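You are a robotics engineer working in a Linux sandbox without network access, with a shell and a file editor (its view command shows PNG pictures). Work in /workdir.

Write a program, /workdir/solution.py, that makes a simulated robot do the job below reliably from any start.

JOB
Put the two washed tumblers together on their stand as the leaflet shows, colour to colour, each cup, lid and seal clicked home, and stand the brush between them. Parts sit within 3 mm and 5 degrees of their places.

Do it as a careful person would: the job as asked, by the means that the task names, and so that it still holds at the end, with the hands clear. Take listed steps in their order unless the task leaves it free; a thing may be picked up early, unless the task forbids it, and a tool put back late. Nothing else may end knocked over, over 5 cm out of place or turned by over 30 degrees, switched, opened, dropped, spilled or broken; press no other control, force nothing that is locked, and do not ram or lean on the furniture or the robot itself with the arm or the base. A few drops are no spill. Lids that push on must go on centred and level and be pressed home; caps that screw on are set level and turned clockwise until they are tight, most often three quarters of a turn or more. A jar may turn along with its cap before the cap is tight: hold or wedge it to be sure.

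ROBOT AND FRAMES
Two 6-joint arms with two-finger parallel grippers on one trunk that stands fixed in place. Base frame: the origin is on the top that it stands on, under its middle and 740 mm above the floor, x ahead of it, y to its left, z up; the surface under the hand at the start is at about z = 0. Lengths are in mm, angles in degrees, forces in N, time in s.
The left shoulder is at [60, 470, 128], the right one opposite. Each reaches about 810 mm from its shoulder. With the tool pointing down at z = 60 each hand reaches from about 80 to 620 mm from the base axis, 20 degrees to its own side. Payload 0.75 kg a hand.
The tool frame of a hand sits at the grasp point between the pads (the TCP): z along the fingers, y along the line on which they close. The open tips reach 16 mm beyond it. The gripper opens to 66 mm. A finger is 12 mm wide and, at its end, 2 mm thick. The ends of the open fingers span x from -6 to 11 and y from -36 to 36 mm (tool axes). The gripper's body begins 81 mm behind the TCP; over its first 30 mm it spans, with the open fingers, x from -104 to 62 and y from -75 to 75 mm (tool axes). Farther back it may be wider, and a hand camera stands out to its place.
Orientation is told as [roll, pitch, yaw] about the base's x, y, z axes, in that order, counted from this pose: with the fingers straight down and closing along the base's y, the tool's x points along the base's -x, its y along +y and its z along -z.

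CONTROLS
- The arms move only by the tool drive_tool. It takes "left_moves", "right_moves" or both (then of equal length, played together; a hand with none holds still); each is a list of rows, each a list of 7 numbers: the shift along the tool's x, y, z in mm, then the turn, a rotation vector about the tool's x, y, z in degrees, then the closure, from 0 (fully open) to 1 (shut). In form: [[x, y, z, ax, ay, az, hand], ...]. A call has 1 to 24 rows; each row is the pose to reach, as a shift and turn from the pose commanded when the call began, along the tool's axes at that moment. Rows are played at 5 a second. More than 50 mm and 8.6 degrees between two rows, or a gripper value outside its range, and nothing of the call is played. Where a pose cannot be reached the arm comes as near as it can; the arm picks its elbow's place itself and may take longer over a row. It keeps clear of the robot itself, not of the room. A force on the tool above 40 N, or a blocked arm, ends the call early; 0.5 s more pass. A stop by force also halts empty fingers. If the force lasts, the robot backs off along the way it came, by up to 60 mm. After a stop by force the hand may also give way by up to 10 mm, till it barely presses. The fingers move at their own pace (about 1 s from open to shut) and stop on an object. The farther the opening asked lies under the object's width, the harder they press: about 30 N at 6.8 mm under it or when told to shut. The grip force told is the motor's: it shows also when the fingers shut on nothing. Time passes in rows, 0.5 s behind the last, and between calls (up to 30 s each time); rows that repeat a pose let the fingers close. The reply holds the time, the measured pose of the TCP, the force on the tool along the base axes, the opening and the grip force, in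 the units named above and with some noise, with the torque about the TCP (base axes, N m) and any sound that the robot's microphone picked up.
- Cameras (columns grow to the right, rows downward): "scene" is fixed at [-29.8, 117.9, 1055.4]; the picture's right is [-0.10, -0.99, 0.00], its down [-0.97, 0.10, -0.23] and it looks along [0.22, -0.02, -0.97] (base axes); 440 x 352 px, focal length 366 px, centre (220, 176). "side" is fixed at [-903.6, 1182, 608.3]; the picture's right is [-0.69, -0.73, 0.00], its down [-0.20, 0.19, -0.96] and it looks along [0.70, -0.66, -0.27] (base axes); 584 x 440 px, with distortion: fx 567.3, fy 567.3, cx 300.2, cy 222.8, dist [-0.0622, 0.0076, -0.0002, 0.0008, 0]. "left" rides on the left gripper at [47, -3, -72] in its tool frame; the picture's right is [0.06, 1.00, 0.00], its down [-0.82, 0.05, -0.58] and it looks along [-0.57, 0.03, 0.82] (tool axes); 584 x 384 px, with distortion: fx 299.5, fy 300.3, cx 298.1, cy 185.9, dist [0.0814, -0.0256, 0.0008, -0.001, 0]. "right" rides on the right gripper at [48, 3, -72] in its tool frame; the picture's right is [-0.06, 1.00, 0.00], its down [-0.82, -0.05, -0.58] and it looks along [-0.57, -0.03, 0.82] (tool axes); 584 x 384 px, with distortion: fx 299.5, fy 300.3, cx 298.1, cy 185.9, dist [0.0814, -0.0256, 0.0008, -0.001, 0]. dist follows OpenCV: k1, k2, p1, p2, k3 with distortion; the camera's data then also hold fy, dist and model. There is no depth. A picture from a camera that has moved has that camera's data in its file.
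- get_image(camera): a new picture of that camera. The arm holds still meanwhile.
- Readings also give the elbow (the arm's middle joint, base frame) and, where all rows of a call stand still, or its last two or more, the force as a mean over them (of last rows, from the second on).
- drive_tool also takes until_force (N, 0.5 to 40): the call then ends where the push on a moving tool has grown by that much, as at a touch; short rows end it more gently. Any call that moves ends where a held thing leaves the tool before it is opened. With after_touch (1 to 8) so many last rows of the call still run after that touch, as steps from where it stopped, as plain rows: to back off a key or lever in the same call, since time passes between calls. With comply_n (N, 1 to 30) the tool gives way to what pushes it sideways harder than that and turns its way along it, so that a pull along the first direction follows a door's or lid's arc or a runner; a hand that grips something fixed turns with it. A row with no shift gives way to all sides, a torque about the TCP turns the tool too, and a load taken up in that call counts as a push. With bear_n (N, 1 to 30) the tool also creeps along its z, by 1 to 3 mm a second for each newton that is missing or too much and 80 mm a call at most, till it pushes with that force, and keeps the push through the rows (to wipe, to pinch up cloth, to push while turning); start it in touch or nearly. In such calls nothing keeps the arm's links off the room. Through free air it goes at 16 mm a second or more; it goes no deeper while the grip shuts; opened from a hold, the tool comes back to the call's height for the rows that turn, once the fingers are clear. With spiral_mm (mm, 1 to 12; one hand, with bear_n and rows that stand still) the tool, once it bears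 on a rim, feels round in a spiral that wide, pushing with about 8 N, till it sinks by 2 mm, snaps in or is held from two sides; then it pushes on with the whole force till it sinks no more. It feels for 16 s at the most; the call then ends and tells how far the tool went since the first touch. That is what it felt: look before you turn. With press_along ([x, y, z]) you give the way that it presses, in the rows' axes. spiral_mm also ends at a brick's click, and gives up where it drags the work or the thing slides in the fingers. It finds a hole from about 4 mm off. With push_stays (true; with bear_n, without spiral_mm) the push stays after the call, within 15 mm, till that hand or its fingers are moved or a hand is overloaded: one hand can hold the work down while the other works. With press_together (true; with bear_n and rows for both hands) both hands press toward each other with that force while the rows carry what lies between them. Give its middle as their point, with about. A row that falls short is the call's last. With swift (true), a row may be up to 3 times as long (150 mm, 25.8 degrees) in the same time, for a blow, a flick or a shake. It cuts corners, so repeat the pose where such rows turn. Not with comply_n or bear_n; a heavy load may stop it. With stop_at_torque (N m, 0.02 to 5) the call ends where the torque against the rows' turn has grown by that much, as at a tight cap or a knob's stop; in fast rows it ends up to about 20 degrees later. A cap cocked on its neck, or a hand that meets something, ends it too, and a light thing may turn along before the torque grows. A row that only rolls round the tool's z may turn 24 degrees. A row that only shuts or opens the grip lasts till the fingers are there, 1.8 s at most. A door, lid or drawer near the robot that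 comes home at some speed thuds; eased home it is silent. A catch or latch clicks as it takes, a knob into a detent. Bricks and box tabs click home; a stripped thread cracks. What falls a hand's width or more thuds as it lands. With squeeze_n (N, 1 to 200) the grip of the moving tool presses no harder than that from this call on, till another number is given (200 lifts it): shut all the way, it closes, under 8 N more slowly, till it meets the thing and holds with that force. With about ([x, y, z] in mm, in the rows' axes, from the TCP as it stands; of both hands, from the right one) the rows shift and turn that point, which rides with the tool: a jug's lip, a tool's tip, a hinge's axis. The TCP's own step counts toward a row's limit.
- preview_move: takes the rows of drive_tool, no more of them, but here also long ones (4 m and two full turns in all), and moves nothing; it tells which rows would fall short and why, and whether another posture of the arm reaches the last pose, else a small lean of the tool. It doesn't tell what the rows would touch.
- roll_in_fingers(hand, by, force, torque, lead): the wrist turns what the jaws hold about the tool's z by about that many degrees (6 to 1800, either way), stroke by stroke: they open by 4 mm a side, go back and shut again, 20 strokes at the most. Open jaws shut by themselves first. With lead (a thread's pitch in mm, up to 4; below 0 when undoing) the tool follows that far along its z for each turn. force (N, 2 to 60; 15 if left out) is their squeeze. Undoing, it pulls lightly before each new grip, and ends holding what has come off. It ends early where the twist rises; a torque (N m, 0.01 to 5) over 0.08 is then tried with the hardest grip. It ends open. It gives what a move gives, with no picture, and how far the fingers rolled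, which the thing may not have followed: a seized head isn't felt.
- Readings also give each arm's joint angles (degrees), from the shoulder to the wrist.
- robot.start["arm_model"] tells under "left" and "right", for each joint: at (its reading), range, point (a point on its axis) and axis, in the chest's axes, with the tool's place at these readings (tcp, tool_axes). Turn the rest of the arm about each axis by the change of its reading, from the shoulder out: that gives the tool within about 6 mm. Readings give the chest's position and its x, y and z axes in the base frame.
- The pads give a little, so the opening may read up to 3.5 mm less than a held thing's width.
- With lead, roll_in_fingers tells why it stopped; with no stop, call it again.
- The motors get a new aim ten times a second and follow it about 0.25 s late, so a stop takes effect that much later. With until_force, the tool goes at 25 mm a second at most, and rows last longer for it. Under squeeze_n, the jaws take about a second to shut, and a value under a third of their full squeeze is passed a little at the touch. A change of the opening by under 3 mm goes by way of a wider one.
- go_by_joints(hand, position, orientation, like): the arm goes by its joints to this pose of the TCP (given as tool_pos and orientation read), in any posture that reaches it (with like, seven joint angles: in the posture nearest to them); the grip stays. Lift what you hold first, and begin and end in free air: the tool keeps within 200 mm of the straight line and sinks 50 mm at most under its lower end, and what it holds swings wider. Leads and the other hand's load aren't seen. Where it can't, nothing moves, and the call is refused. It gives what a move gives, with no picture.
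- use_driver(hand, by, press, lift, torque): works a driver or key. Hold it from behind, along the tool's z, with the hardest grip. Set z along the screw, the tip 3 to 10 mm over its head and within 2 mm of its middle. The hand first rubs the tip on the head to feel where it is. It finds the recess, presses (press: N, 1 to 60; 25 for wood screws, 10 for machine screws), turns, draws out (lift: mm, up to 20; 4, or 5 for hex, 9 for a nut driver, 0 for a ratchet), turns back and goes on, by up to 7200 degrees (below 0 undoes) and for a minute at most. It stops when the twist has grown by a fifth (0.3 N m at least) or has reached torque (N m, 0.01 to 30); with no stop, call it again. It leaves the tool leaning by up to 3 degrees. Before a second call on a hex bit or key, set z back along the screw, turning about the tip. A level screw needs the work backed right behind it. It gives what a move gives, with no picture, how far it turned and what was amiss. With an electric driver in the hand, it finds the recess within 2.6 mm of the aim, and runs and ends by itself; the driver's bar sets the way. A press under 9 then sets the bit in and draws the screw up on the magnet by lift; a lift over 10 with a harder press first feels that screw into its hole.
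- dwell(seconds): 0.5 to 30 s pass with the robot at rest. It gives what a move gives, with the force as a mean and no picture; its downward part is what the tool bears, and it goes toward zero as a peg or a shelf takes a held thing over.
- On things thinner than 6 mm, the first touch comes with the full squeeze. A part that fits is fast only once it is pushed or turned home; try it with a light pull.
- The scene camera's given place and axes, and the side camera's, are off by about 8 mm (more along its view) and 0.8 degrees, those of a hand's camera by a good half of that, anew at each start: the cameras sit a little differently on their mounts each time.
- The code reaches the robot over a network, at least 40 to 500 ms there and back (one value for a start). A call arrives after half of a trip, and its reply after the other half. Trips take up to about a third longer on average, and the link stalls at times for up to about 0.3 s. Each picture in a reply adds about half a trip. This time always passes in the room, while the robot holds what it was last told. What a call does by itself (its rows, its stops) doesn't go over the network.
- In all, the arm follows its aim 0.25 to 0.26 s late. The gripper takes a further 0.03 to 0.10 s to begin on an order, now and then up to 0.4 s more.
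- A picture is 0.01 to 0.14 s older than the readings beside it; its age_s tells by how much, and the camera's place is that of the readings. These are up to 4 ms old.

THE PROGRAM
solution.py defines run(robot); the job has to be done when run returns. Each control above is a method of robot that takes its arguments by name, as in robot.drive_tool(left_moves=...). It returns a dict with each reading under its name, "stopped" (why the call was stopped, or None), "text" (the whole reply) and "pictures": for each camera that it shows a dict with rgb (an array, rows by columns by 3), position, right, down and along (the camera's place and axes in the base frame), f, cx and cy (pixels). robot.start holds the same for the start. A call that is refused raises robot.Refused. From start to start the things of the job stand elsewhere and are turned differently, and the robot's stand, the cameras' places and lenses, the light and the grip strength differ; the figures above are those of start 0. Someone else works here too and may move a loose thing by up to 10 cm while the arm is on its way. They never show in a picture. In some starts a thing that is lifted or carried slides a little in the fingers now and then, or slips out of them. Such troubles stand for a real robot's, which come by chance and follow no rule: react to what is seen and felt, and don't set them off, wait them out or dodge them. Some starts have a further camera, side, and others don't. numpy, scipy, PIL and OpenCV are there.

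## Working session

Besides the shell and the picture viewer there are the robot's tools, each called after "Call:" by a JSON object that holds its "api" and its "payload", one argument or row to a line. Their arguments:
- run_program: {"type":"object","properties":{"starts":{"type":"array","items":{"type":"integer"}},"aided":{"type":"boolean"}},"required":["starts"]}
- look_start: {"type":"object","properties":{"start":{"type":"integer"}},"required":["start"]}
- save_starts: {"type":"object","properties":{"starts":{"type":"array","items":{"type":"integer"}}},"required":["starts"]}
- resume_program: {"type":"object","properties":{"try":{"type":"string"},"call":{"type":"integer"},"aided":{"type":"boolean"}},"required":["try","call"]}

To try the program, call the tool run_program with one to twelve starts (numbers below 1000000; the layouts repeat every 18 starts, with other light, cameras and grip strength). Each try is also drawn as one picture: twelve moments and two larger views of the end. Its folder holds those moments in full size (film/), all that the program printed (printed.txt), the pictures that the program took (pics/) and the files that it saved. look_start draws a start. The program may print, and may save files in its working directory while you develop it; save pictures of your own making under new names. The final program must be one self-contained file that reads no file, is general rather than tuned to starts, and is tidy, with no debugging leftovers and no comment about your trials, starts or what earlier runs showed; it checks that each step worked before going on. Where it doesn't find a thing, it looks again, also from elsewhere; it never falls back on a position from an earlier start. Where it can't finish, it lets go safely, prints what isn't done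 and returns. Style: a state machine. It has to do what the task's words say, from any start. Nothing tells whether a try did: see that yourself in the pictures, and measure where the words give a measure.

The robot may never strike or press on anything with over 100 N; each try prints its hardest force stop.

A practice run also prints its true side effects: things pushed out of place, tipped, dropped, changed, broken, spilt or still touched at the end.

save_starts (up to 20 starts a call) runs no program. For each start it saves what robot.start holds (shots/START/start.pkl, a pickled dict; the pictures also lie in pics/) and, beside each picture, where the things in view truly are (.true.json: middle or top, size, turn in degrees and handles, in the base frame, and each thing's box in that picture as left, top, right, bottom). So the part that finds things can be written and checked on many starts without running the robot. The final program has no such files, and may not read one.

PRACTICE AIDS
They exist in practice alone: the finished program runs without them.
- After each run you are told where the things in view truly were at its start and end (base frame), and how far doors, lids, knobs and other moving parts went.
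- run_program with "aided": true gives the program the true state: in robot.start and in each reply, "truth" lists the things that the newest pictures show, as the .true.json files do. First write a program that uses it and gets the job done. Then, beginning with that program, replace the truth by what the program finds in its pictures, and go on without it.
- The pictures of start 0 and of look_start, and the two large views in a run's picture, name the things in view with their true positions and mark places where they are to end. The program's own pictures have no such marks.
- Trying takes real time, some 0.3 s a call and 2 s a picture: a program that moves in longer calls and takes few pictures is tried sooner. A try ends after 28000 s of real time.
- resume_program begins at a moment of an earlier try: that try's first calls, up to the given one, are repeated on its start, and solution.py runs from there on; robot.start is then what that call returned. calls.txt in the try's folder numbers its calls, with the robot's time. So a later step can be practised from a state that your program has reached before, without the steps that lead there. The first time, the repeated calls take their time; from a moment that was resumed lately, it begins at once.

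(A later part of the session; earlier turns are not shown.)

```bash
cd /workdir && cat src/g_plan.py
```

```text
# ---------------------------------------------------------------- planning

@dataclass
class Handling:
    """How a kind of part is taken and where it goes."""
    support: str        # the kind that it goes into
    seat: float         # its height on that support
    entry: float        # how deep it goes in
    tips: float         # height of the fingertips on the part when it goes in
    widths: dict        # its width there, and at other heights where it can be taken just to move it
    opening: float
    play: float         # how far it may sit off its place
    press: float = 0.   # force that makes it click, if it clicks


HANDLING = {
    'boot': Handling('stand', 0., 12.4, 17, {17: 59}, 66., .55),
    'cup': Handling('boot', 4.3, 25.7, 84, {84: 58, 50: 55, 20: 50}, 66., .6, 21.),
    'lid': Handling('cup', 96.35, 8.65, 12, {12: 59}, 66., .9, 27.),
    'seal': Handling('lid', 14.05, 7.85, 11.5, {11.5: 27}, 46., .6, 18.),
    'straw': Handling('seal', -105.6, 124.6, 150, dict.fromkeys((150, 158, 120, 85, 50, 20, 3), 8), 28., 1.),
    'brush': Handling('stand', 0., 45.8, 152, dict.fromkeys((152, 162, 102, 78, 50, 20, 3), 8.5), 28., 1.),
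}
HOVER = 22.                         # gap over a part or a seat at which the hand looks once more
FIXED = [(0, 0, 45, 1000)] + [(*at[:2], 85, 170) for at in SHOULDER.values()]       # mast and arm bases
FINGERTIP = hand_blocks(0)[0][:4]
WALLS = np.array([690., 615.])      # how far the room is free ahead and to the sides


def end_over(part, frame):
    return frame @ pose(UP * part.shape.height, turn(1, 180))


def awkwardness(q):
    return np.inf if q is None else 40 / (joint_margin(q) + 2) + abs(q[3]) / 40 + abs(q[5]) / 60


@dataclass
class Plan:
    """A grip on a part, told as if the part stood upright, and where the part is taken with it."""
    cost: float
    arm: Arm
    lean: float
    tips: float
    reversed: bool = False      # a straw is taken by its other end
    heading: float = 0.         # the fingers close across it
    spot: np.ndarray = None     # the part's pose on the table, if it is to be set down there first
    roll: float = 0.            # about a lying part's axis, away from what is beside it
    tight: bool = False         # the fingers open no more than they must

    def opening(self, part):
        handling = HANDLING[part.kind]
        return min(handling.opening, handling.widths[self.tips] + 9 if self.tight else Arm.OPEN)

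    def hand_on(self, frame, heading):
        """The fingers' frame on a part with this pose."""
        axis, lean = frame[:3, 2], np.radians(self.lean)
        ahead = unit(np.cross(turn(2, heading)[:, 1], axis))
        pad = self.tips + 4.8 * np.cos(lean) + 5 * abs(np.sin(lean))
        hand = pose(frame[:3, 3], np.c_[ahead, np.cross(axis, ahead), axis]) @ pose(UP * pad, leaning(self.roll, self.lean)) @ pose(-PAD)
        return raised(hand, max(0, 1.5 - apply(hand, FINGERTIP)[:, 2].min()))

    def suits(self, shape):
        """Whether the body of the hand stays clear of the part itself."""
        points = hand_points(0)[0]
        body = apply(self.hand_on(pose(UP * 100), 0), points[points[:, 2] < -60])
        return cylinder_gaps(body, np.array([(0, 0, 100, *UP, shape.radius, shape.height)])).min() > 2


def cheapest(plans):
    return min((plan for plan in plans if np.isfinite(plan.cost)), key=lambda plan: plan.cost, default=None)


def cylinder_gaps(points, cylinders):
    """Distances of points from cylinders, each a row of foot, axis, radius and height."""
    foot, axis, (radius, height) = cylinders[:, :3], cylinders[:, 3:6], cylinders[:, 6:].T
    along = points @ axis.T - (foot * axis).sum(1)
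    beside = np.sqrt(np.abs(cdist(points, foot, 'sqeuclidean') - along ** 2)) - radius
    beyond = np.maximum(along - height, -along)
    return np.where((beside > 0) & (beyond > 0), np.hypot(beside, beyond), np.maximum(beside, beyond))


class Room:
    """The things as simple solids, for keeping a hand and its load clear of them."""

    def __init__(self, scene, without=(), other=None):
        posts = FIXED + [(x, y, 7, ROD_HEIGHT + 4) for x, y, _ in scene.rest]
        rows = [(x, y, -50, *UP, radius, top + 50) for x, y, radius, top in posts]
        for thing in scene.things:
            if thing.known and thing not in without and not thing.held():
                frame = thing.frame()
                rows += [(*apply(frame, piece.at), *frame[:3, 2], piece.radius + 2 * thing.loose(), piece.height)
                         for piece in thing.shape.pieces if isinstance(piece, Turned)]
        self.cylinders, self.leaflet = np.array(rows, float), scene.leaflet
        self.to_board = inverse(scene.stand.frame()) if scene.stand.known else None
        self.capsules = [] if other is None else self.arm_capsules(*other)

    @staticmethod
    def arm_capsules(arm, q):
        frame, elbow = arm.frame(q), elbow_at(arm.side, q)
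        wrist = apply(frame, (0, 0, -200))
        hand = [((0, 0, -200), (0, 0, -20), 50), ((0, -50, -85), (0, 50, -85), 45), ((40, 0, -90), (-80, 0, -105), 42)]
        return [(SHOULDER[arm.side], elbow, 55), (elbow, wrist, 55)] + [(*apply(frame, (a, b)), r) for a, b, r in hand]

    def distance(self, points):
        """How far the points are from anything but the table."""
        middle = points.mean(0, keepdims=True)
        near = cylinder_gaps(middle, self.cylinders)[0] < np.linalg.norm(points - middle, axis=1).max() + 50
        gaps = [cylinder_gaps(points, self.cylinders[near]).min(1, initial=200), (WALLS - np.abs(points[:, :2])).min(1)]
        if self.to_board is not None:
            gaps.append((np.abs(apply(self.to_board, points)) - [*BOARD, BOARD_TOP]).max(1))
        if self.leaflet.frame is not None:
            gaps.append(self.leaflet.distance(points))
        return np.min(gaps + [self.from_arm(points)], 0)

    def from_arm(self, points):
        gaps = np.full(len(points), 200.)
        for a, b, radius in self.capsules:
            along = np.clip((points - a) @ (b - a) / ((b - a) @ (b - a)), 0, 1)
            gaps = np.minimum(gaps, np.linalg.norm(points - a - along[:, None] * (b - a), axis=1) - radius - 15)
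        return gaps

    def gaps(self, arm, q, width, load=None):
        """Spare room of the arm at readings q: of the fingertips and load, and of all the rest."""
        points, berth = arm.body(q, width, load)
        spare = np.minimum(self.distance(points), points[:, 2]) - berth
        return spare[berth < 2].min(), spare[berth >= 2].min()


class Planner:
    def __init__(self, scene):
        self.scene = scene

    def support(self, part):
        kind = HANDLING[part.kind].support
        return self.scene.stand if kind == 'stand' else self.scene.parts[kind, part.colour]

    def seat(self, part):
        """Where the part belongs."""
        at = {'boot': RING_AT.get(part.colour), 'brush': TUBE_AT}.get(part.kind, UP * HANDLING[part.kind].seat)
        frame = self.support(part).frame()
        if part.kind == 'straw':
            return pose(apply(frame, UP * 10) + at - UP * 10)
        return pose(apply(frame, at))

    def seated(self, part):
        return part.known and part.parent is self.support(part)

    def stack(self, part):
        """The part and what sits on it, but for a straw that stands out of it."""
        return [thing for thing in self.scene.things if thing is part or thing.rests_on(part) and thing.kind not in RODS]

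    def rise(self, part, frame, tips):
        """How far the hand rises from its grip to be clear of the part."""
        shift = frame @ inverse(part.frame())
        top = max(apply(shift @ thing.frame(), thing.shape.hull)[:, 2].max() for thing in self.stack(part))
        return HOVER + top - apply(frame, UP * tips)[2] + 8 * (frame[2, 2] < .8)

    def pick_pose(self, part):
        """A part that is to click is taken as it ought to sit, so that the fingers centre it."""
        return self.seat(part) if self.seated(part) and part.kind not in RODS else part.frame()

    @staticmethod
    def best_heading(room, part, grip, frame, rise):
        """The handiest heading at which the grip has room on the part and on the way up: its cost, and itself."""
        arm, width, ranked = grip.arm, grip.opening(part), []
        swings = np.arange(-180, 180, 15)
        level = np.abs(np.sin(np.radians(swings))) * np.hypot(*frame[:2, 2]) < .1       # neither finger is the lower
        for heading in bearing(frame[:3, 2]) + swings[level]:
            hand = grip.hand_on(frame, heading)
            low = arm.solve(raised(hand, -3))
            high = None if low is None else arm.solve(raised(hand, rise))
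            if high is not None:
                ranked.append(((awkwardness(low) + awkwardness(high)) / 2, heading, arm.solve(hand), high))
        best = np.inf, None
        for cost, heading, q, high in sorted(ranked, key=lambda option: option[0]):
            if cost < best[0] and q is not None:
                tips, body = room.gaps(arm, q, width)
                if tips > -1 and body > 0 and min(room.gaps(arm, high, width)) > 3:
                    best = min(best, (cost + 30 / (min(body, 25) + 3) - 1, heading))
        return best

    def grips(self, part, frame, tight):
        """The grips that suit a part with this pose. Those off its usual place only serve to move it."""
        handling, tilt = HANDLING[part.kind], 90 if part.kind in RODS else angle_between(frame[:3, 2], UP)
        if tilt < 20:
            leans = [((lean / 18) ** 2, lean, handling.tips) for lean in (-20, -10, 0, 10, 20, 28, 35, 42)]
        else:
            leans = [((side < 0) + abs(lean - min(tilt, 55)) / 25, side * lean, at) for side in (1, -1) for at in handling.widths
                     for lean in (5, 20, 30, 40, 55, 70, 80, 90, 100, 110, 120, 130, 140, 160, 180) if abs(lean - tilt) < 54]
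        rolls = (0, -12, 12, -22, 22, -35, 35) if tight and tilt % 180 > 20 else (0,)
        grips = [Plan(cost + (roll / 8) ** 2, arm, lean, at, roll=roll, tight=tight)
                 for arm in self.scene.arms.values() for cost, lean, at in leans for roll in rolls]
        return [grip for grip in grips if grip.suits(part.shape)]

    def picks(self, room, part, frame, tight=False):
        """The ways to take the part, cheapest first. The end of a straw that lies beside the bristles is to go up."""
        found, brush = [], self.scene.parts['brush', '']
        for other_end in {False, part.kind == 'straw' and frame[2, 2] < .8}:
            taken = end_over(part, frame) if other_end else frame
            contrary = part.kind == 'straw' and brush.known and taken[:3, 2] @ brush.frame()[:3, 2] < -.95
            for grip in self.grips(part, taken, tight):
                cost, heading = self.best_heading(room, part, grip, taken, self.rise(part, taken, grip.tips))
                if heading is not None:
                    found.append(replace(grip, cost=grip.cost + cost + 12 * contrary, reversed=other_end, heading=heading))
        return sorted(found, key=lambda pick: pick.cost)

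    def regrip(self, part, handy):
        """The best way to take hold of a part in its seat, preferably with the arm that is at hand."""
        picks = self.picks(Room(self.scene, self.stack(part)), part, self.pick_pose(part))
        return cheapest(replace(pick, cost=pick.cost - 4 * (pick.arm is handy))
                        for pick in picks if pick.tips == HANDLING[part.kind].tips)

    def plan(self, part):
        """The best way to get the part to its seat: at once, or by way of free spots where it is taken anew.

        At the last such spot it is stood upright; before that it may be laid on its side, to turn it or get at it.
        If no such way shows, it is at least brought out into the open.
        """
        room, handling = Room(self.scene, [part]), HANDLING[part.kind]

        @functools.cache
        def seating(arm, lean):
            grip = Plan(0, arm, lean, handling.tips)
            return self.best_heading(room, part, grip, self.seat(part), handling.entry + HOVER)[0]

        def way_from(frame, tilts, tight=False):
            picks = self.picks(room, part, frame, tight)
            best = cheapest(replace(pick, cost=pick.cost + seating(pick.arm, pick.lean))
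                            for pick in picks if pick.tips == handling.tips)
            for index, tilt in enumerate(tilts):
                if picks and (best is None or best.cost > 18 and tilt == 0):
                    ways = self.relays(room, part, picks, tilt, lambda spot: way_from(spot, tilts[:index]))
                    best = cheapest(filter(None, [best, *ways]))
            return best

        def way_out():
            picks = self.picks(room, part, part.frame(), True)
            return cheapest(plan for tilt in RESTS[part.kind] if picks
                            for plan in self.relays(room, part, picks, tilt, lambda spot: picks[0]))

        tilts = [tilt for tilt in RESTS[part.kind] if tilt == 0 or 80 < tilt < 100]
        return way_from(part.frame(), tilts) or way_from(part.frame(), tilts, True) or way_out()

    def relays(self, room, part, picks, tilt, way_on):
        """Yields a few plans that set the part down at a tilt, on a free spot from which there is a way on."""
        points = np.mgrid[140:501:30, -560:561:30, :1].reshape(3, -1).T
        free = np.minimum(room.distance(points + UP * 8) - (part.shape.reach if tilt % 180 else part.shape.radius), 50)
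        for taker in self.scene.arms.values():
            strain = np.max([np.abs(np.linalg.norm(points - SHOULDER[arm.side], axis=1) - 400)
                             for arm in (picks[0].arm, taker)], 0)
            spots = [self.scene.resting(part, points[i], bearing(points[i] - SHOULDER[taker.side]) + yaw, tilt)
                     for i in np.argsort(strain - 3 * free)[:12] if free[i] > 15
                     for yaw in ((0, 180, 60, -60, 120, -120) if tilt % 180 else (0,))]
            given = (cheapest(replace(pick, cost=pick.cost + self.best_heading(room, part, pick, spot, HOVER + 15)[0], spot=spot)
                              for pick in picks[:8]) for spot in spots)
            onward = ((plan, way_on(plan.spot)) for plan in itertools.islice(filter(None, given), 10))
            plans = (replace(plan, cost=2 + plan.cost + way.cost) for plan, way in onward if way)
            yield from itertools.islice(plans, 1 if tilt else 3)

    def watch_post(self, arm, target, watched, busy=(), shunned=(), close=False):
        """The cost of the post where the arm best sees the (thing, frame) pairs, and the route to it.

        It is clear of the other arm's busy poses, and its sight runs in none of the shunned directions.
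        """
        def sight_cost(eye):
            likeness = max([0] + [unit((target - eye)[:2]) @ unit(direction[:2]) for direction in shunned])
            return np.linalg.norm(eye - target) / 100 + 4 * likeness ** 2

        scene, other = self.scene, self.scene.other(arm)
        rooms = [Room(scene, other=(other, q)) for q in (other.q, *busy)]
        ranked = [(sight_cost(arm.camera.frame()[:3, 3]) - .5, arm.q)]
        for swing in (0, -20, 20, -40, 40, -60, 60):
            heading = bearing(target - SHOULDER[arm.side]) + swing
            for distance in (170, 230, 290, 360, 440)[not close:]:
                for slope, aside in ((20, 30), (32, 28), (45, 20), (60, 17)):
                    eye = target - turn(2, heading) @ turn(1, slope) @ [distance, 0, 0]
                    q = arm.solve(pose(eye, leaning(heading, 90 - slope - aside)) @ pose(-arm.camera.local[:3, 3]))
                    if q is not None:
                        ranked.append((sight_cost(eye) + awkwardness(q) / 10 + abs(slope - 32) / 60, q))
        best = np.inf, None
        for cost, q in sorted(ranked, key=lambda option: option[0]):
            if cost >= best[0]:
                break
            if min(min(room.gaps(arm, q, arm.width)) for room in rooms) > 30:
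                view = scene.view(arm, arm.frame(q), other.frame(busy[-1] if busy else None))
                cost += 5 * (1 - np.mean([view.edges(thing, frame)[3] for thing, frame in watched]))
                legs = None if cost >= best[0] else [] if q is arm.q else self.route(arm, q)
                if legs is not None:
                    best = cost, legs
        return best

    def route(self, arm, goal, thorough=False):
        """Legs of joint readings that take the arm and its load clear of everything to the goal, or None."""
        room = Room(self.scene, other=(self.scene.other(arm), self.scene.other(arm).q))
        load = None
        if arm.held:
            shape = arm.held.shape
            axis = np.outer(np.linspace(0, shape.height, 14), UP)
            load = apply(arm.held.local, np.vstack([shape.hull, axis]))
        loose = [thing.shape.height for thing in self.scene.things if thing.parent is None and thing.kind not in RODS]
        floor = 0 if arm.held else max(loose) + 20

        def spare(q):
            return np.array([min(room.gaps(arm, q, arm.width, load)), arm.frame(q)[2, 3] - 16])

        ends = [(arm.frame(q)[:3, 3], spare(q)) for q in (arm.q, goal)]
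        if ends[1][1][0] < 0:
            return None

        def free(q):
            at = arm.frame(q)[:3, 3]
            near_ends = [had - 4 + np.hypot(*(at - end)[:2]) * np.array([.25, .8]) for end, had in ends]
            return (spare(q) >= np.min([[22, floor]] + near_ends, 0)).all()

        def exits(q):
            frame = arm.frame(q)
            inward = unit((SHOULDER[arm.side] - frame[:3, 3]) * [1, 1, 0])
            return [arm.solve(pose(UP * up + inward * back) @ frame)
                    for up, back in ((35, 0), (70, 0), (70, 40), (110, 0), (110, 80), (160, 0), (160, 120), (230, 160))]

        stops, random = [arm.q, goal], np.random.default_rng(0)
        detours = [arm.q + (goal - arm.q) * share + random.normal(size=6) * [20, 15, 20, 20, 25, 20] - [0, 10, 0, 0, 0, 0]
                   for share in random.uniform(-.3, 1.3, 60).clip(0, 1)]
        for more in (exits(arm.q) + exits(goal), detours)[:2 if thorough else 1]:
            stops += [q for q in more if joint_margin(q) > 0 and free(q)]
            way = shortest_way(np.array(stops), free)
            if way:
                return [[q] for q in way]
        return None


def shortest_way(stops, free):
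    """The joint readings to go by from the first stop to the second, with all between them free, or None."""
    length = np.abs((stops[:, None] - stops) * [8, 8, 6, 3, 3, 2]).max(2)
    cost, checked = length + 60, np.zeros(length.shape, bool)
    while True:
        before, way = dijkstra(cost, indices=0, return_predecessors=True)[1], [1]
        while way[-1] > 0:
            way.append(before[way[-1]])
        if way[-1] < 0:
            return None
        for a, b in zip(way, way[1:]):
            shares = sorted(np.linspace(0, 1, int(length[a, b] / 18) + 3)[1:-1], key=lambda share: abs(share - .5))
            if not checked[a, b] and not all(free(stops[a] + (stops[b] - stops[a]) * share) for share in shares):
                cost[a, b] = cost[b, a] = 0
                break
            checked[a, b] = checked[b, a] = True
        else:
            return list(stops[way[-2::-1]])
```

```bash
cd /workdir && cat src/e_arm.py src/b_shapes.py; cat dev/mock.py dev/cover.py dev/ends.py
```

```text
# -------------------------------------------------------------------- arms

PAD = np.array([3.4, 0, 11])        # where the fingers bear on a part, in their frame


class Trouble(Exception):
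    """A step did not go as planned."""


class Link:
    """Passes calls on to the robot, hands the readings to the arms and keeps the sounds that were heard."""

    def __init__(self, robot):
        self.robot, self.arms, self.sounds = robot, {}, []

    def call(self, control, **arguments):
        try:
            reply = getattr(self.robot, control)(**arguments)
        except self.robot.Refused as refusal:
            raise Trouble(f'{control} was refused: {refusal}') from refusal
        self.sounds += re.findall('snap|pop', str(reply.get('heard', '')))
        if control != 'get_image':
            stopped = reply['stopped'] or 'out of reach' in reply['text']
            for arm in self.arms.values():
                arm.read(reply)
                arm.aim_known &= not stopped
            if stopped:
                raise Trouble(reply['stopped'] or 'out of reach')
        return reply


class Arm:
    """One arm: its readings, the estimate of its true pose, and its motion."""
    OPEN = 66.
    # reading minus command after a joint has last moved down or up its scale, in degrees
    LAG = np.array([[.2, .5, .9, .25, .35, .2], [-.2, .1, 0., -.25, -.25, -.2]])
    SLACK = np.array([.06, .1, .06, .04, .04, .1])      # smaller turns are not worth making
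    GIVE = np.array([.2, .125, .15, .6, .5, 1.])        # degrees per N m

    def __init__(self, link, side, belief):
        self.link, self.side = link, side
        self.closure, self.held = 0., None
        self.learned = np.zeros((2, 6))
        self.read(link.robot.start)
        self.aim, self.aim_known = self.q - self.lag(self.q).mean(0), False
        data = link.robot.start['pictures'][side]
        self.lens, self.mount = Lens(data), inverse(forward(side, self.q)) @ camera_pose(data)
        self.flange = Flange(belief, side, self.q)
        self.camera = Node(belief, self.flange, self.mount, (3.2, 3.2, 5.5, .5, .5, .5))
        self.fingers = Thing(belief, 'fingers', '', finger_shape(self.OPEN))
        self.fingers.put(self.flange, self.flange.frame(), (.8, .3, .8, .3, .3, .3), self.flange.frame())

    def read(self, reply):
        def told(name):
            return reply[f'{self.side}_{name}']
        rotation = Rotation.from_euler('xyz', told('orientation'), degrees=True).as_matrix() @ FINGERS_DOWN
        self.q = np.delete(told('joint angles'), 2)
        self.q = self.sharpened(pose(told('tool_pos'), rotation))
        self.width, self.force = told('grip_width'), np.array(told('contact_force'))

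    def sharpened(self, tool):
        """The joint readings, made to agree with the more finely told tool pose."""
        near, twists = forward(self.side, self.q, True)
        weight = np.r_[[.4] * 3, np.ones(3), [.2] * 6]
        rows = np.vstack([adjoint(inverse(near)) @ twists, np.eye(6)]) * weight[:, None]
        wanted = np.r_[pose_step(inverse(near) @ tool), np.zeros(6)] * weight
        return self.q + np.linalg.lstsq(rows, wanted, rcond=None)[0]

    def frame(self, q=None):
        """Where the fingers truly are at these readings."""
        return self.flange.frame(self.q if q is None else q) @ self.fingers.local

    def solve(self, frame):
        """The readings at which the fingers truly are at the frame, or None."""
        q = self.flange.readings_for(frame @ inverse(self.fingers.local))
        return q if joint_margin(q) > 0 else None

    def camera_at(self, frame):
        return frame @ inverse(self.fingers.local) @ self.camera.local

    def blocks(self, frame, width=None):
        return [apply(frame, block) for block in hand_blocks(self.width if width is None else width)]

    def body(self, q, width=OPEN, load=None):
        """Points on the hand, its load and the forearm at readings q, and the berth that each should keep."""
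        frame, (points, berth) = self.frame(q), hand_points(round(width))
        load = np.zeros((0, 3)) if load is None else load
        forearm = np.linspace(apply(frame, (0, 0, -200)), elbow_at(self.side, q), 7)
        return (np.vstack([apply(frame, np.vstack([points, load])), forearm]),
                np.r_[berth, np.zeros(len(load)), np.full(len(forearm), 45)])

    def lag(self, q):
        lag = self.LAG + self.learned
        lag[0, 1] += 1.4 * joint_load(self.side, q)[1]
        return lag

    def send(self, aims, **options):
        """Plays joint commands as rows."""
        for first in range(0, len(aims), 24):
            some, base = aims[first:first + 24], inverse(forward(self.side, self.aim))
            rows = [[*pose_step(base @ forward(self.side, aim)).tolist(), self.closure] for aim in some]
            self.link.call('drive_tool', **{self.side + '_moves': rows}, **options)
            self.aim = some[-1]

    def anchor(self):
        """Makes the robot's commanded pose known again, after the start or a stop."""
        if not self.aim_known:
            self.aim = self.q - self.lag(self.q).mean(0)
            tool = forward(self.side, self.aim)
            angles = Rotation.from_matrix(tool[:3, :3] @ FINGERS_DOWN).as_euler('xyz', degrees=True)
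            self.link.call('go_by_joints', hand=self.side, position=tool[:3, 3].tolist(),
                           orientation=angles.tolist(), like=np.insert(self.q, 2, 0).tolist())
            self.aim_known = True

    def rows_along(self, aims, pace, ease):
        """Spaces commands along a chain of joint commands: fast in the middle, slow at the ends."""
        steps = [pose_step(inverse(forward(self.side, a)) @ forward(self.side, b)) for a, b in zip(aims, aims[1:])]
        travelled = np.cumsum([0] + [max(np.linalg.norm(s[:3]), 5.8 * np.linalg.norm(s[3:]), 1e-3) for s in steps])
        marks = [0.]
        while marks[-1] < travelled[-1]:
            marks.append(marks[-1] + min(ease, pace, max(12., .6 * (travelled[-1] - marks[-1]))))
            ease *= 2.2
        marks = travelled[-1] * (1 - np.array(marks[-2::-1]) / marks[-1])
        return list(np.array([np.interp(marks, travelled, joint) for joint in np.transpose(aims)]).T)

    def move(self, *legs, pace=42., ease=8., learn=True):
        """Goes along chains of joint readings, leading each joint by the lag of the way it turns."""
        self.anchor()
        start, q, aim, rows = self.q, self.q, self.aim, []
        way = np.full(6, -1)
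        for leg in legs:
            aims = [aim]
            aim = np.r_[q[0] - self.lag(q)[:, 0].mean(), aim[1:]]
            for goal in leg:
                pieces = int(np.abs(goal - q).max() / 3) + 1
                turning = np.abs(goal - q) > self.SLACK
                way = np.where(turning, goal > q, way)
                for share in np.arange(1, pieces + 1) / pieces:
                    between = q + (goal - q) * share
                    aim = np.where(turning, between - self.lag(between)[way, range(6)], aim)
                    aims.append(aim)
                q = np.where(turning, goal, q)
            rows += self.rows_along(aims, pace, ease)
        self.send(rows)
        for joint in np.flatnonzero((np.abs(self.q - start) > .1) & (way >= 0) & learn):
            self.learned[way[joint], joint] += .6 * np.clip(self.q[joint] - q[joint], -.6, .6)

    def straight(self, goal, start=None):
        """Joint readings along the straight line to the goal, or None if some are out of reach."""
        start = self.frame() if start is None else start
        step = pose_step(inverse(start) @ goal)
        pieces = int(max(np.linalg.norm(step[:3]), 4 * np.linalg.norm(step[3:])) / 15) + 1
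        chain = [self.solve(start @ step_pose(step * i / pieces)) for i in range(1, pieces + 1)]
        return None if any(q is None for q in chain) else chain

    def glide(self, goal, pace=20., ease=3., learn=True):
        chain = self.straight(goal)
        if chain is None:
            raise Trouble(f'the {self.side} hand cannot reach its goal')
        self.move(chain, pace=pace, ease=ease, learn=learn)

    def creep(self, point, target):
        """Brings a point that rides on the fingers to a target near by.

        The big joints stick when they turn back. So the arm only sinks, by the elbow alone where the shoulder
        would have to rise for it, and the wrist does the sideways part.
        """
        off, twists = target - apply(self.frame(), point), self.twists(target)
        sinking = np.array([0, 0, min(off[2], 0), 0, 0, 0])
        step = np.linalg.solve(twists, sinking)
        if step[1] < 0:
            step = np.r_[0, 0, np.linalg.solve(twists[2:, 2:], sinking[2:])]
        aside = off[:2] - twists[:2] @ step
        if np.hypot(*aside) > .4:
            step[3:5] += np.clip(np.linalg.lstsq(twists[:2, 3:5], aside, rcond=.15)[0], -1, 1)
        self.move([self.q + step], pace=10., ease=4., learn=False)

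    def settle(self, goal, point, tolerance):
        """Comes to rest with a point that rides on the fingers over its place in the goal, always from above."""
        self.glide(goal)
        for attempt in range(12):
            off, slack = apply(goal, point) - apply(self.frame(), point), .3 * max(attempt - 3, 0)
            if np.hypot(*off[:2]) > 3.5 or off[2] > 2.5 + slack:
                self.glide(raised(goal, 7 * (off[2] > 2.5)))
            elif np.hypot(*off[:2]) > tolerance + slack or off[2] < -1.5 - slack:
                self.creep(point, apply(goal, point) - .25 * off[2] * UP)
            else:
                return
        raise Trouble(f'the {self.side} hand does not come to rest at its goal')

    def twists(self, point):
        """How a point on the hand moves and turns per degree of each joint."""
        return adjoint(pose(-point)) @ forward(self.side, self.q + self.flange.offsets(self.q), True)[1]

    def push(self, rest, force):
        """Commands the soft joints so far beyond the rest command that the fingers bear down with a force."""
        lever = self.twists(apply(self.frame(), PAD))[2]
        self.send([rest - self.GIVE * np.degrees(force * lever) / 1000])

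    def relax(self):
        """Takes all load off what the fingers touch."""
        self.anchor()
        self.send(self.rows_along([self.aim, self.q - self.lag(self.q).mean(0)], 25., 25.))

    def set_fingers(self, width, squeeze=200.):
        self.anchor()
        self.closure = float(np.clip(1 - width / self.OPEN, 0, 1))
        self.send([self.aim] * 2, squeeze_n=squeeze)

    def open_wide(self):
        if self.closure:
            self.set_fingers(self.OPEN)


# ------------------------------------------------------------------ shapes

class Turned:
    """A turned solid: its (radius, height) outline, a paint for each stretch, and its marked corners."""

    def __init__(self, outline, paints, marked=(), at=(0, 0, 0)):
        self.corner = np.array(outline, float)
        self.run = np.roll(self.corner, -1, 0) - self.corner
        self.normal = unit(self.run[:, ::-1] * [1, -1])
        self.paints, self.marked, self.at = paints, marked, np.array(at, float)
        self.radius, self.height = self.corner.max(0)
        around = np.radians(np.arange(0, 360, 30))
        self.hull = np.vstack([self.ring(self.corner[i], around) for i in range(len(self.corner))]) + self.at

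    @staticmethod
    def ring(rz, angles):
        rz = np.broadcast_to(rz, (len(angles), 2))
        return np.c_[rz[:, 0] * np.cos(angles), rz[:, 0] * np.sin(angles), rz[:, 1]]

    def facing(self, stretch, rz, angles, eye):
        """How squarely a stretch faces the eye at these angles, times the distance."""
        across = eye[0] * np.cos(angles) + eye[1] * np.sin(angles)
        return self.normal[stretch, 0] * (across - rz[0]) + self.normal[stretch, 1] * (eye[2] - rz[1])

    def edges(self, eye, spacing):
        """Yields points, tangents and outward directions of the edges that can show from the eye."""
        eye = eye - self.at
        for i, rz in enumerate(self.corner):
            if rz[0] > 0:
                a = np.linspace(0, 2 * np.pi, int(np.clip(2 * np.pi * rz[0] / spacing, 16, 120)), False)
                before, after = self.facing(i - 1, rz, a, eye), self.facing(i, rz, a, eye)
                convex = self.run[i - 1] @ self.normal[i] > 0
                a = a[(before * after < 0) & convex | (i in self.marked) & (np.maximum(before, after) > 0)]
                yield (self.ring(rz, a) + self.at, self.ring((1, 0), a + np.pi / 2),
                       self.ring(unit(self.normal[i - 1] + self.normal[i]), a))
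            count = int(np.linalg.norm(self.run[i]) / spacing)
            if self.normal[i, 0] > .7 and count:
                grazing = (rz[0] - self.normal[i, 1] * (eye[2] - rz[1]) / self.normal[i, 0]) / np.hypot(*eye[:2])
                if abs(grazing) < 1:
                    a = np.arctan2(eye[1], eye[0]) + np.repeat([1, -1], count) * np.arccos(grazing)
                    along = np.tile(np.arange(count) + .5, 2)[:, None] / count
                    yield (self.ring(rz + along * self.run[i], a) + self.at,
                           self.ring(unit(self.run[i]), a), self.ring(self.normal[i], a))

    def patches(self, eye):
        """Yields painted points that face the eye, with their paint and apparent area."""
        eye = eye - self.at
        around = np.arctan2(eye[1], eye[0]) + np.radians(np.arange(0, 360, 24))
        for i, paint in enumerate(self.paints):
            length = np.linalg.norm(self.run[i])
            count = int(length / 16) + 1
            for j in range(count * (paint != '.')):
                rz = self.corner[i] + self.run[i] * (j + .5) / count
                square = self.facing(i, rz, around, eye) / np.linalg.norm(eye - UP * rz[1])
                best = square > np.clip(.7 * square.max(), .12, .4)
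                yield (self.ring(rz + .3 * self.normal[i], around[best]) + self.at, paint,
                       square[best] * rz[0] * length / count)

    def hides(self, points, eye):
        """Which of the lines of sight from the points to the eye pass through the solid."""
        start, sight = (points - self.at)[:, None], (eye - points)[:, None]
        rise = np.where(self.run[:, 1] == 0, .02, self.run[:, 1])
        slope = self.run[:, 0] / rise
        r0, dr = self.corner[:, 0] + slope * (start[..., 2] - self.corner[:, 1]), slope * sight[..., 2]
        a = (sight[..., :2] ** 2).sum(-1) - dr ** 2
        b = (sight[..., :2] * start[..., :2]).sum(-1) - r0 * dr
        square = b * b - a * ((start[..., :2] ** 2).sum(-1) - r0 ** 2)
        t = (np.array([1, -1])[:, None, None] * np.sqrt(np.abs(square)) - b) / np.where(a == 0, 1e-9, a)
        share = (start[..., 2] + t * sight[..., 2] - self.corner[:, 1]) / rise
        return ((square > 0) & (t > 0) & (t < 1) & (share >= 0) & (share <= 1)).any((0, 2))


class Flat:
    """Straight edges, and painted points between them."""

    def __init__(self, lines, paint='.', points=np.zeros((0, 3)), area=0.):
        self.lines, self.paint, self.points, self.area = np.array(lines, float), paint, np.array(points, float), area
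        self.hull = self.lines.reshape(-1, 3)

    def edges(self, eye, spacing):
        for start, end in self.lines:
            along = np.linspace(.06, .94, int(np.linalg.norm(end - start) / spacing / 1.5) + 2)[:, None]
            yield start + along * (end - start), unit(end - start) + 0 * along, UP + 0 * along

    def patches(self, eye):
        if len(self.points):
            yield self.points, self.paint, np.full(len(self.points), self.area)

    def hides(self, points, eye):
        return np.zeros(len(points), bool)


class Shape:
    """Pieces in one frame. A rod also has ends, each a paint, the height where it stops and the way on."""

    def __init__(self, *pieces, ends=()):
        self.pieces, self.ends = pieces, ends
        self.hull = np.vstack([piece.hull for piece in pieces])
        self.middle = (self.hull.min(0) + self.hull.max(0)) / 2
        self.reach = np.linalg.norm(self.hull - self.middle, axis=1).max()
        self.radius, self.height = np.hypot(*self.hull[:, :2].T).max(), self.hull[:, 2].max()
        self.girth_doubt = 0 if isinstance(pieces[0], Flat) else 30 / self.radius

    def edges(self, eye):
        spacing = max(np.linalg.norm(eye - self.middle) / 75, .8)
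        return [np.vstack(x) for x in zip(*(e for piece in self.pieces for e in piece.edges(eye, spacing)))]

    def patches(self, eye):
        found = [p for piece in self.pieces for p in piece.patches(eye)]
        return (np.vstack([np.zeros((0, 3))] + [points for points, _, _ in found]),
                np.array([PAINTS.index(paint) for points, paint, _ in found for _ in points], int),
                np.concatenate([np.zeros(0)] + [area for _, _, area in found]))


PAINTS = 'topwnld'                  # teal, orange, pale orange, wood, neutral, lighter or darker than all round
COLOURS = ('teal', 'orange')
BOARD, BOARD_TOP = np.array([100., 48.]), 12.      # half the board's length and width, and its height
RING_AT = {'teal': (-56, -5.9, BOARD_TOP), 'orange': (56, -5.9, BOARD_TOP)}
TUBE_AT = (0, 31.4, BOARD_TOP)
OUTLINES = {
    'ring': ([(30.55, 0), (35.4, 0), (35.4, 12.4), (32.45, 12.4), (30.55, 10.5)], '.ccc.', (0, 1)),
    'boot': ([(0, 0), (27.9, 0), (29.4, 2.4), (29.5, 30), (27.05, 30), (25.7, 4.3), (0, 4.3)], 'c.c.cc.', (3, 4)),
    'cup': ([(0, 0), (22.4, 0), (24.6, 2.3), (24.6, 25), (26, 45), (28.1, 65), (29, 80), (28.9, 96.5),
             (28.9, 105), (26.7, 105), (20, 4), (0, 4)], 'c.ccccc.....', (7,)),
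    'lid': ([(0, 10), (9.1, 10), (9.1, 0), (23.3, 0), (25.1, 2.2), (25.1, 8.65), (29.4, 8.65), (29.4, 19.55), (27.95, 21.9),
             (10.7, 21.9), (9.1, 20.4), (9.1, 11), (0, 11)], '..c..cc.c....', (2, 10)),
    'seal': ([(0, 9), (4.85, 9), (4.85, 0), (7.4, 0), (8.4, 1.7), (8.4, 7.85), (13.4, 7.85), (13.4, 16.7), (12, 19),
              (7.05, 19), (4.85, 15.8), (4.85, 10), (0, 10)], '..c..cc.c....', (2, 9)),
    'straw': ([(0, 0), (4, 0), (4, 170), (0, 170)], '.c..', ()),
    'brush': ([(0, 0), (3.4, 0), (4.8, 2), (4.8, 112), (2.1, 115.7), (0, 115.7)], '..n...', ()),
    'bristles': ([(0, 134.3), (1, 134.3), (4.3, 137), (4.3, 172), (1, 174.3), (0, 174.3)], '..n...', ()),
}
RESTS = {'stand': (0,), 'boot': (0, 90, 180), 'cup': (0, 87, 180), 'lid': (0, 90, 180), 'seal': (0, 51, 90, 180),
         'straw': (90,), 'brush': (90,)}        # the tilts at which a thing can rest on the table


def paint_of(kind, colour):
    return 'p' if colour == 'orange' and kind in ('boot', 'seal') else colour[:1] or 'l'


def turned(kind, colour='', at=(0, 0, 0)):
    outline, paints, marked = OUTLINES[kind]
    return Turned(outline, paints.replace('c', paint_of(kind, colour)), marked, at)


def part_shape(kind, colour):
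    if kind == 'brush':
        return Shape(turned(kind), turned('bristles'), ends=[('d', 134.5, -1), ('d', 174, 1)])
    return Shape(turned(kind, colour), ends=[(colour[0], 0, -1), (colour[0], 170, 1)] if kind == 'straw' else ())


def stand_shape():
    corners = [(*BOARD * side, BOARD_TOP - .5) for side in ((-1, -1), (1, -1), (1, 1), (-1, 1))]
    wood = [(x, y, BOARD_TOP + .3) for x in (-88, -57, -20, 20, 57, 88) for y in (-43, -6, 40)]
    board = Flat(list(zip(corners, np.roll(corners, 1, 0))), 'w', [p for p in wood if p[1] != -6 or abs(p[0]) == 57], 90)
    tube = Turned([(6.2, 0), (10.2, 0), (10.2, 45.8), (6.2, 45.8)], '.w..', (3,), TUBE_AT)
    return Shape(board, tube, *(turned('ring', colour, RING_AT[colour]) for colour in COLOURS))


def finger_shape(width):
    """The edges of the two fingers that their own camera sees."""
    lines = np.array([[(-15.9, 3.9, -23), (-1.65, -.1, 15.8)], [(-1.65, -.1, 15.8), (8.4, -.07, 15.8)],
                      [(8.4, 1.3, 15.8), (16, 19, -23)]]) + [0, width / 2, 0]
    return Shape(Flat(np.vstack([lines, lines * [1, -1, 1]])))


def slab(near, far):
    """Corners of a block between two cross-sections, each (x from, x to, y from, y to, z)."""
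    return np.array([(x, y, s[4]) for s in (near, far) for x in s[:2] for y in s[2:4]], float)


def hand_blocks(width):
    """The hand as blocks in the tool frame: four for the fingers, then carriage, rail, camera, bracket, wrist."""
    half = width / 2
    finger = [slab((-1.7, 8.4, 0, 1.5, 15.8), (-16, 16, 3.9, 19, -23)) + [0, half, 0],
              slab((-16, 16, 3.9, 19, -23), (-27, 25, 6, 24, -46)) + [0, half, 0]]
    return finger + [f * [1, -1, 1] for f in finger] + [
        slab((-28, 33, -half - 26, half + 26, -44), (-28, 33, -half - 32, half + 32, -72)),
        slab((-27, 27, -75, 75, -72), (-27, 27, -75, 75, -102)),
        slab((27, 62, -16, 16, -66), (27, 62, -16, 16, -100)),
        slab((-104, -27, -24, 24, -81), (-104, -27, -24, 24, -128)),
        slab((-35, 35, -42, 42, -102), (-35, 35, -42, 42, -230))]


@functools.lru_cache
def hand_points(width):
    """Points over the hand's surface, and the berth that each should keep from things."""
    points = []
    for block in hand_blocks(width):
        corners = block.reshape(2, 2, 2, 3)
        spacing = 30 if block[0, 2] < -100 else 16
        shares = [np.linspace(0, 1, int(np.abs(np.diff(corners, axis=i)).max() / spacing) + 2) for i in range(3)]
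        blend = np.einsum('ia,jb,kc,abcx->ijkx', *(np.c_[1 - s, s] for s in shares), corners)
        outer = np.ones(blend.shape[:3], bool)
        outer[1:-1, 1:-1, 1:-1] = False
        points.append(blend[outer])
    points = np.vstack(points)
    return points, np.interp(points[:, 2], [-45, 8], [8, 0])
"""kinematic mock robot with perfect perception: tests planning on the 18 layouts"""
exec(open('/workdir/dev/load.py').read())
class Refused(Exception): pass
class Mock:
    Refused=Refused
    def __init__(s,start):
        s.start=start; s.cmd={h:forward(h,np.delete(start[h+'_joint angles'],2)) for h in SHOULDER}; s.w={h:66. for h in SHOULDER}; s.t=0; s.snd=''; s.calls=0; s.pics=0
    def reply(s):
        o=dict(stopped=None,text='',clock=s.t,heard=s.snd); s.snd=''; s.calls+=1
        for h,T in s.cmd.items():
            j=getattr(s,'job',None)
            if j and j.arm and j.arm.side==h and j.arm.held and s.state in('insert','release'):
                z=(T@j.part.local)[2,3]-j.destination()[0][2,3]
                if z<0:
                    T=raised(T,-z)
                    if j.handling.press and j.plan.spot is None and s.state=='insert': o['heard']='snap, pop' if j.part.kind=='lid' else 'snap'
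            if j and s.state=='tighten' and j.part not in j.home: o['heard']='snap'
            q=backward(h,T); assert q is not None,'unreachable'
            o.update({h+'_tool_pos':T[:3,3].tolist(),h+'_orientation':Rotation.from_matrix(T[:3,:3]@FINGERS_DOWN).as_euler('xyz',degrees=True).tolist(),h+'_joint angles':np.insert(q,2,0).tolist(),h+'_grip_width':s.w[h],h+'_contact_force':[0,0,0]})
        return o
    def drive_tool(s,left_moves=None,right_moves=None,**k):
        for h,rows in(('left',left_moves),('right',right_moves)):
            if rows:
                P=[np.eye(4)]+[step_pose(np.array(r[:6])) for r in rows]
                for a,b in zip(P,P[1:]):
                    d=pose_step(inverse(a)@b); assert np.linalg.norm(d[:3])<=50 and np.linalg.norm(d[3:])<=8.6,d
                s.cmd[h]=s.cmd[h]@P[-1]; s.w[h]=66*(1-rows[-1][6]); s.t+=.2*len(rows)+.7
                if rows[-1][6]==1: s.w[h]=s.job.handling.widths[s.job.plan.tips]-1
        return s.reply()
    def go_by_joints(s,hand,position,orientation,like=None):
        s.cmd[hand]=pose(position,Rotation.from_euler('xyz',orientation,degrees=True).as_matrix()@FINGERS_DOWN); s.t+=1; return s.reply()
def setup(i,jit=0):
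    s=pickle.load(open(f'/workdir/shots/{i}/start.pkl','rb')); T={t['name']:t for t in json.load(open(f'/workdir/shots/{i}/pics/000_right.true.json'))['things']}
    m=Mock(s); job=m.job=Job(m); sc=job.scene
    for t in sc.things:
        d=T[TRUTH[t.name]]; c=np.array(d['centre'])
        if t.kind in RODS: R=turn(2,d['yaw']+90)@turn(1,90); f=pose(c-R@t.shape.middle,R)
        else: f=pose(c*[1,1,0],turn(2,d['yaw']))
        t.put(None,f,[0]*6)
    sc.rest=sc.rest_bars(*(sc.parts['straw',c] for c in COLOURS))
    d=T['leaflet']; R=turn(2,d['yaw']+90); sc.leaflet.frame=pose(np.array(d['centre'])*[1,1,0]-R@[96,0,0],R)
    def look(arm,data=None,surveying=False):
        m.pics+=1; arm.flange.moved_to(arm.q); return {t:True for t in sc.present()}
    sc.look=look; sc.shoot=lambda *a:None; sc.find_leaflet=sc.survey=lambda *a:None; m.state=''
    for name in 'choose insert release check tighten withdraw'.split():
        def w(f=getattr(job,name),name=name):
            m.state=name; return f()
        setattr(job,name,w)
    return m,job
if __name__=='__main__':
    Arm.lag=lambda s,q:np.zeros((2,6)); Arm.GIVE=Arm.GIVE*0
    for i in map(int,sys.argv[1:]):
        m,job=setup(i); t0=time.time(); out=[]; old=job.planner.plan; ow=job.planner.watch_post
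        def plan(part):
            p=old(part); out.append(f'{part.colour[:1]}{part.kind[:2]}:{p.arm.side[0].upper()}{p.lean}({p.cost:.0f})'+('r' if p.reversed else '')+('>' if p.spot is not None else '')); return p
        og=job.planner.regrip
        def regrip(part,h):
            p=og(part,h); out.append(f'[{p.arm.side[0].upper()}{p.lean}]'); return p
        job.planner.regrip=regrip
        def wp(*a,**k):
            q=ow(*a,**k)
            if q[1] is None: out.append('NOPOST')
            return q
        job.planner.plan=plan; job.planner.watch_post=wp; job.run(); print(i,' '.join(out),f'| sim {m.t:.0f}s calls {m.calls} pics {m.pics} cpu {time.time()-t0:.0f}',flush=True)
"""planner coverage: cover.py SCENARIO(jit|moved|dropped) KINDS(comma|all) SAMPLES layouts..."""
import sys; A=sys.argv[1:]; sys.argv=sys.argv[:1]; __name__='x'
exec(open('/workdir/dev/mock.py').read())
import collections
scen,kinds,N=A[0],A[1].split(','),int(A[2]); stat=collections.Counter(); tot=collections.Counter()
def stage(i,k,rng):
    m,job=setup(i); sc,pl=job.scene,job.planner
    sc.leaflet.frame=sc.leaflet.frame@pose([*rng.normal(size=2)*[7,10],0],turn(2,rng.normal()*2))
    for a in sc.arms.values(): a.flange.error[:6]=rng.normal(size=6)*[1,1,1,1.5,1.5,2]
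    for p in job.parts[:k]: job.home.add(p); job.lodge(p)
    return job,job.parts[k]
def clear(job,part,frame,gap=0):
    room=Room(job.scene,[part]); pts=apply(frame,np.vstack([part.shape.hull,np.outer(np.linspace(0,part.shape.height,12),UP)])); pts[:,2]=5
    return room.distance(pts).min()>gap
if __name__=='x':
  for i in map(int,A[3:]):
    for k in range(11):
        for n in range(N):
            rng=np.random.default_rng([i,k,n]); job,part=stage(i,k,rng); sc,pl=job.scene,job.planner
            if kinds!=['all'] and part.kind not in kinds: break
            f0=part.frame(); tilt=90*(part.kind in RODS)
            for _ in range(200):
                if scen=='jit': f=pose([*rng.normal(size=2)*3,0])@f0; break
                if scen=='moved': f=pose(turn(2,rng.uniform(0,360))@[rng.uniform(60,100),0,0])@f0
                else:
                    at=part.middle()+(pl.seat(part)[:3,3]-part.middle())*rng.uniform(0,1)+rng.normal(size=3)*50
                    tilt=rng.choice(RESTS[part.kind] if scen=='any' else [t for t in RESTS[part.kind] if t<180]); f=sc.resting(part,at,rng.uniform(0,360),tilt)
                    if part.kind in RODS: f=raised(f,part.shape.radius-ROD_HEIGHT)
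                if clear(job,part,f) and (not os.environ.get('NEAR') or not clear(job,part,f,float(os.environ['NEAR']))): break
            part.put(None,f,[0]*6); t0=time.time(); key=(part.kind,int(tilt)); tot[key]+=1
            for hop in range(4):
                plan=pl.plan(part)
                if plan is None or plan.spot is None: break
                part.put(None,plan.spot,[0]*6)
            if time.time()-t0>15: print("slow",i,k,n,round(time.time()-t0))
            if plan is None or plan.spot is not None:
                stat[key]+=1; print('FAIL',i,k,n,part.name,'tilt',tilt,'at',np.round(apply(f,part.shape.middle)),'yaw',round(bearing(f[:3,2])),'hop',hop,flush=True)
  print({k:f'{stat[k]}/{tot[k]}' for k in tot})
"""end offsets of all parts from their places, from the last truth in the log (aided runs)"""
import pickle,sys,numpy as np
def tr(r):
    t=r.get('truth'); return {} if t is None else {x['name']:x for x in (t['things'] if isinstance(t,dict) else t)}
for run in sys.argv[1:]:
    T={}
    for n,k,kw,r in pickle.load(open(run+'/log.pkl','rb')): T.update(tr(r))
    s=T['tumbler stand']; a=np.radians(s['yaw']); R=np.array([[np.cos(a),-np.sin(a)],[np.sin(a),np.cos(a)]]); out=[]
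    for n,t in T.items():
        at=(0,31.4) if 'brush' in n else (-56,-5.9) if 'teal' in n else (56,-5.9) if 'orange' in n else None
        if at:
            e=R.T@(np.array(t['centre'][:2])-s['centre'][:2])-at
            if 'brush' in n or n.endswith('straw') or np.hypot(*e)>1.5: out.append(f"{n[0]}{n.split()[-1]} {np.round(e,1).tolist()} |{np.hypot(*e):.1f}| t{t['tilt']}")
    print(run[5:],'  '.join(sorted(out)))
```

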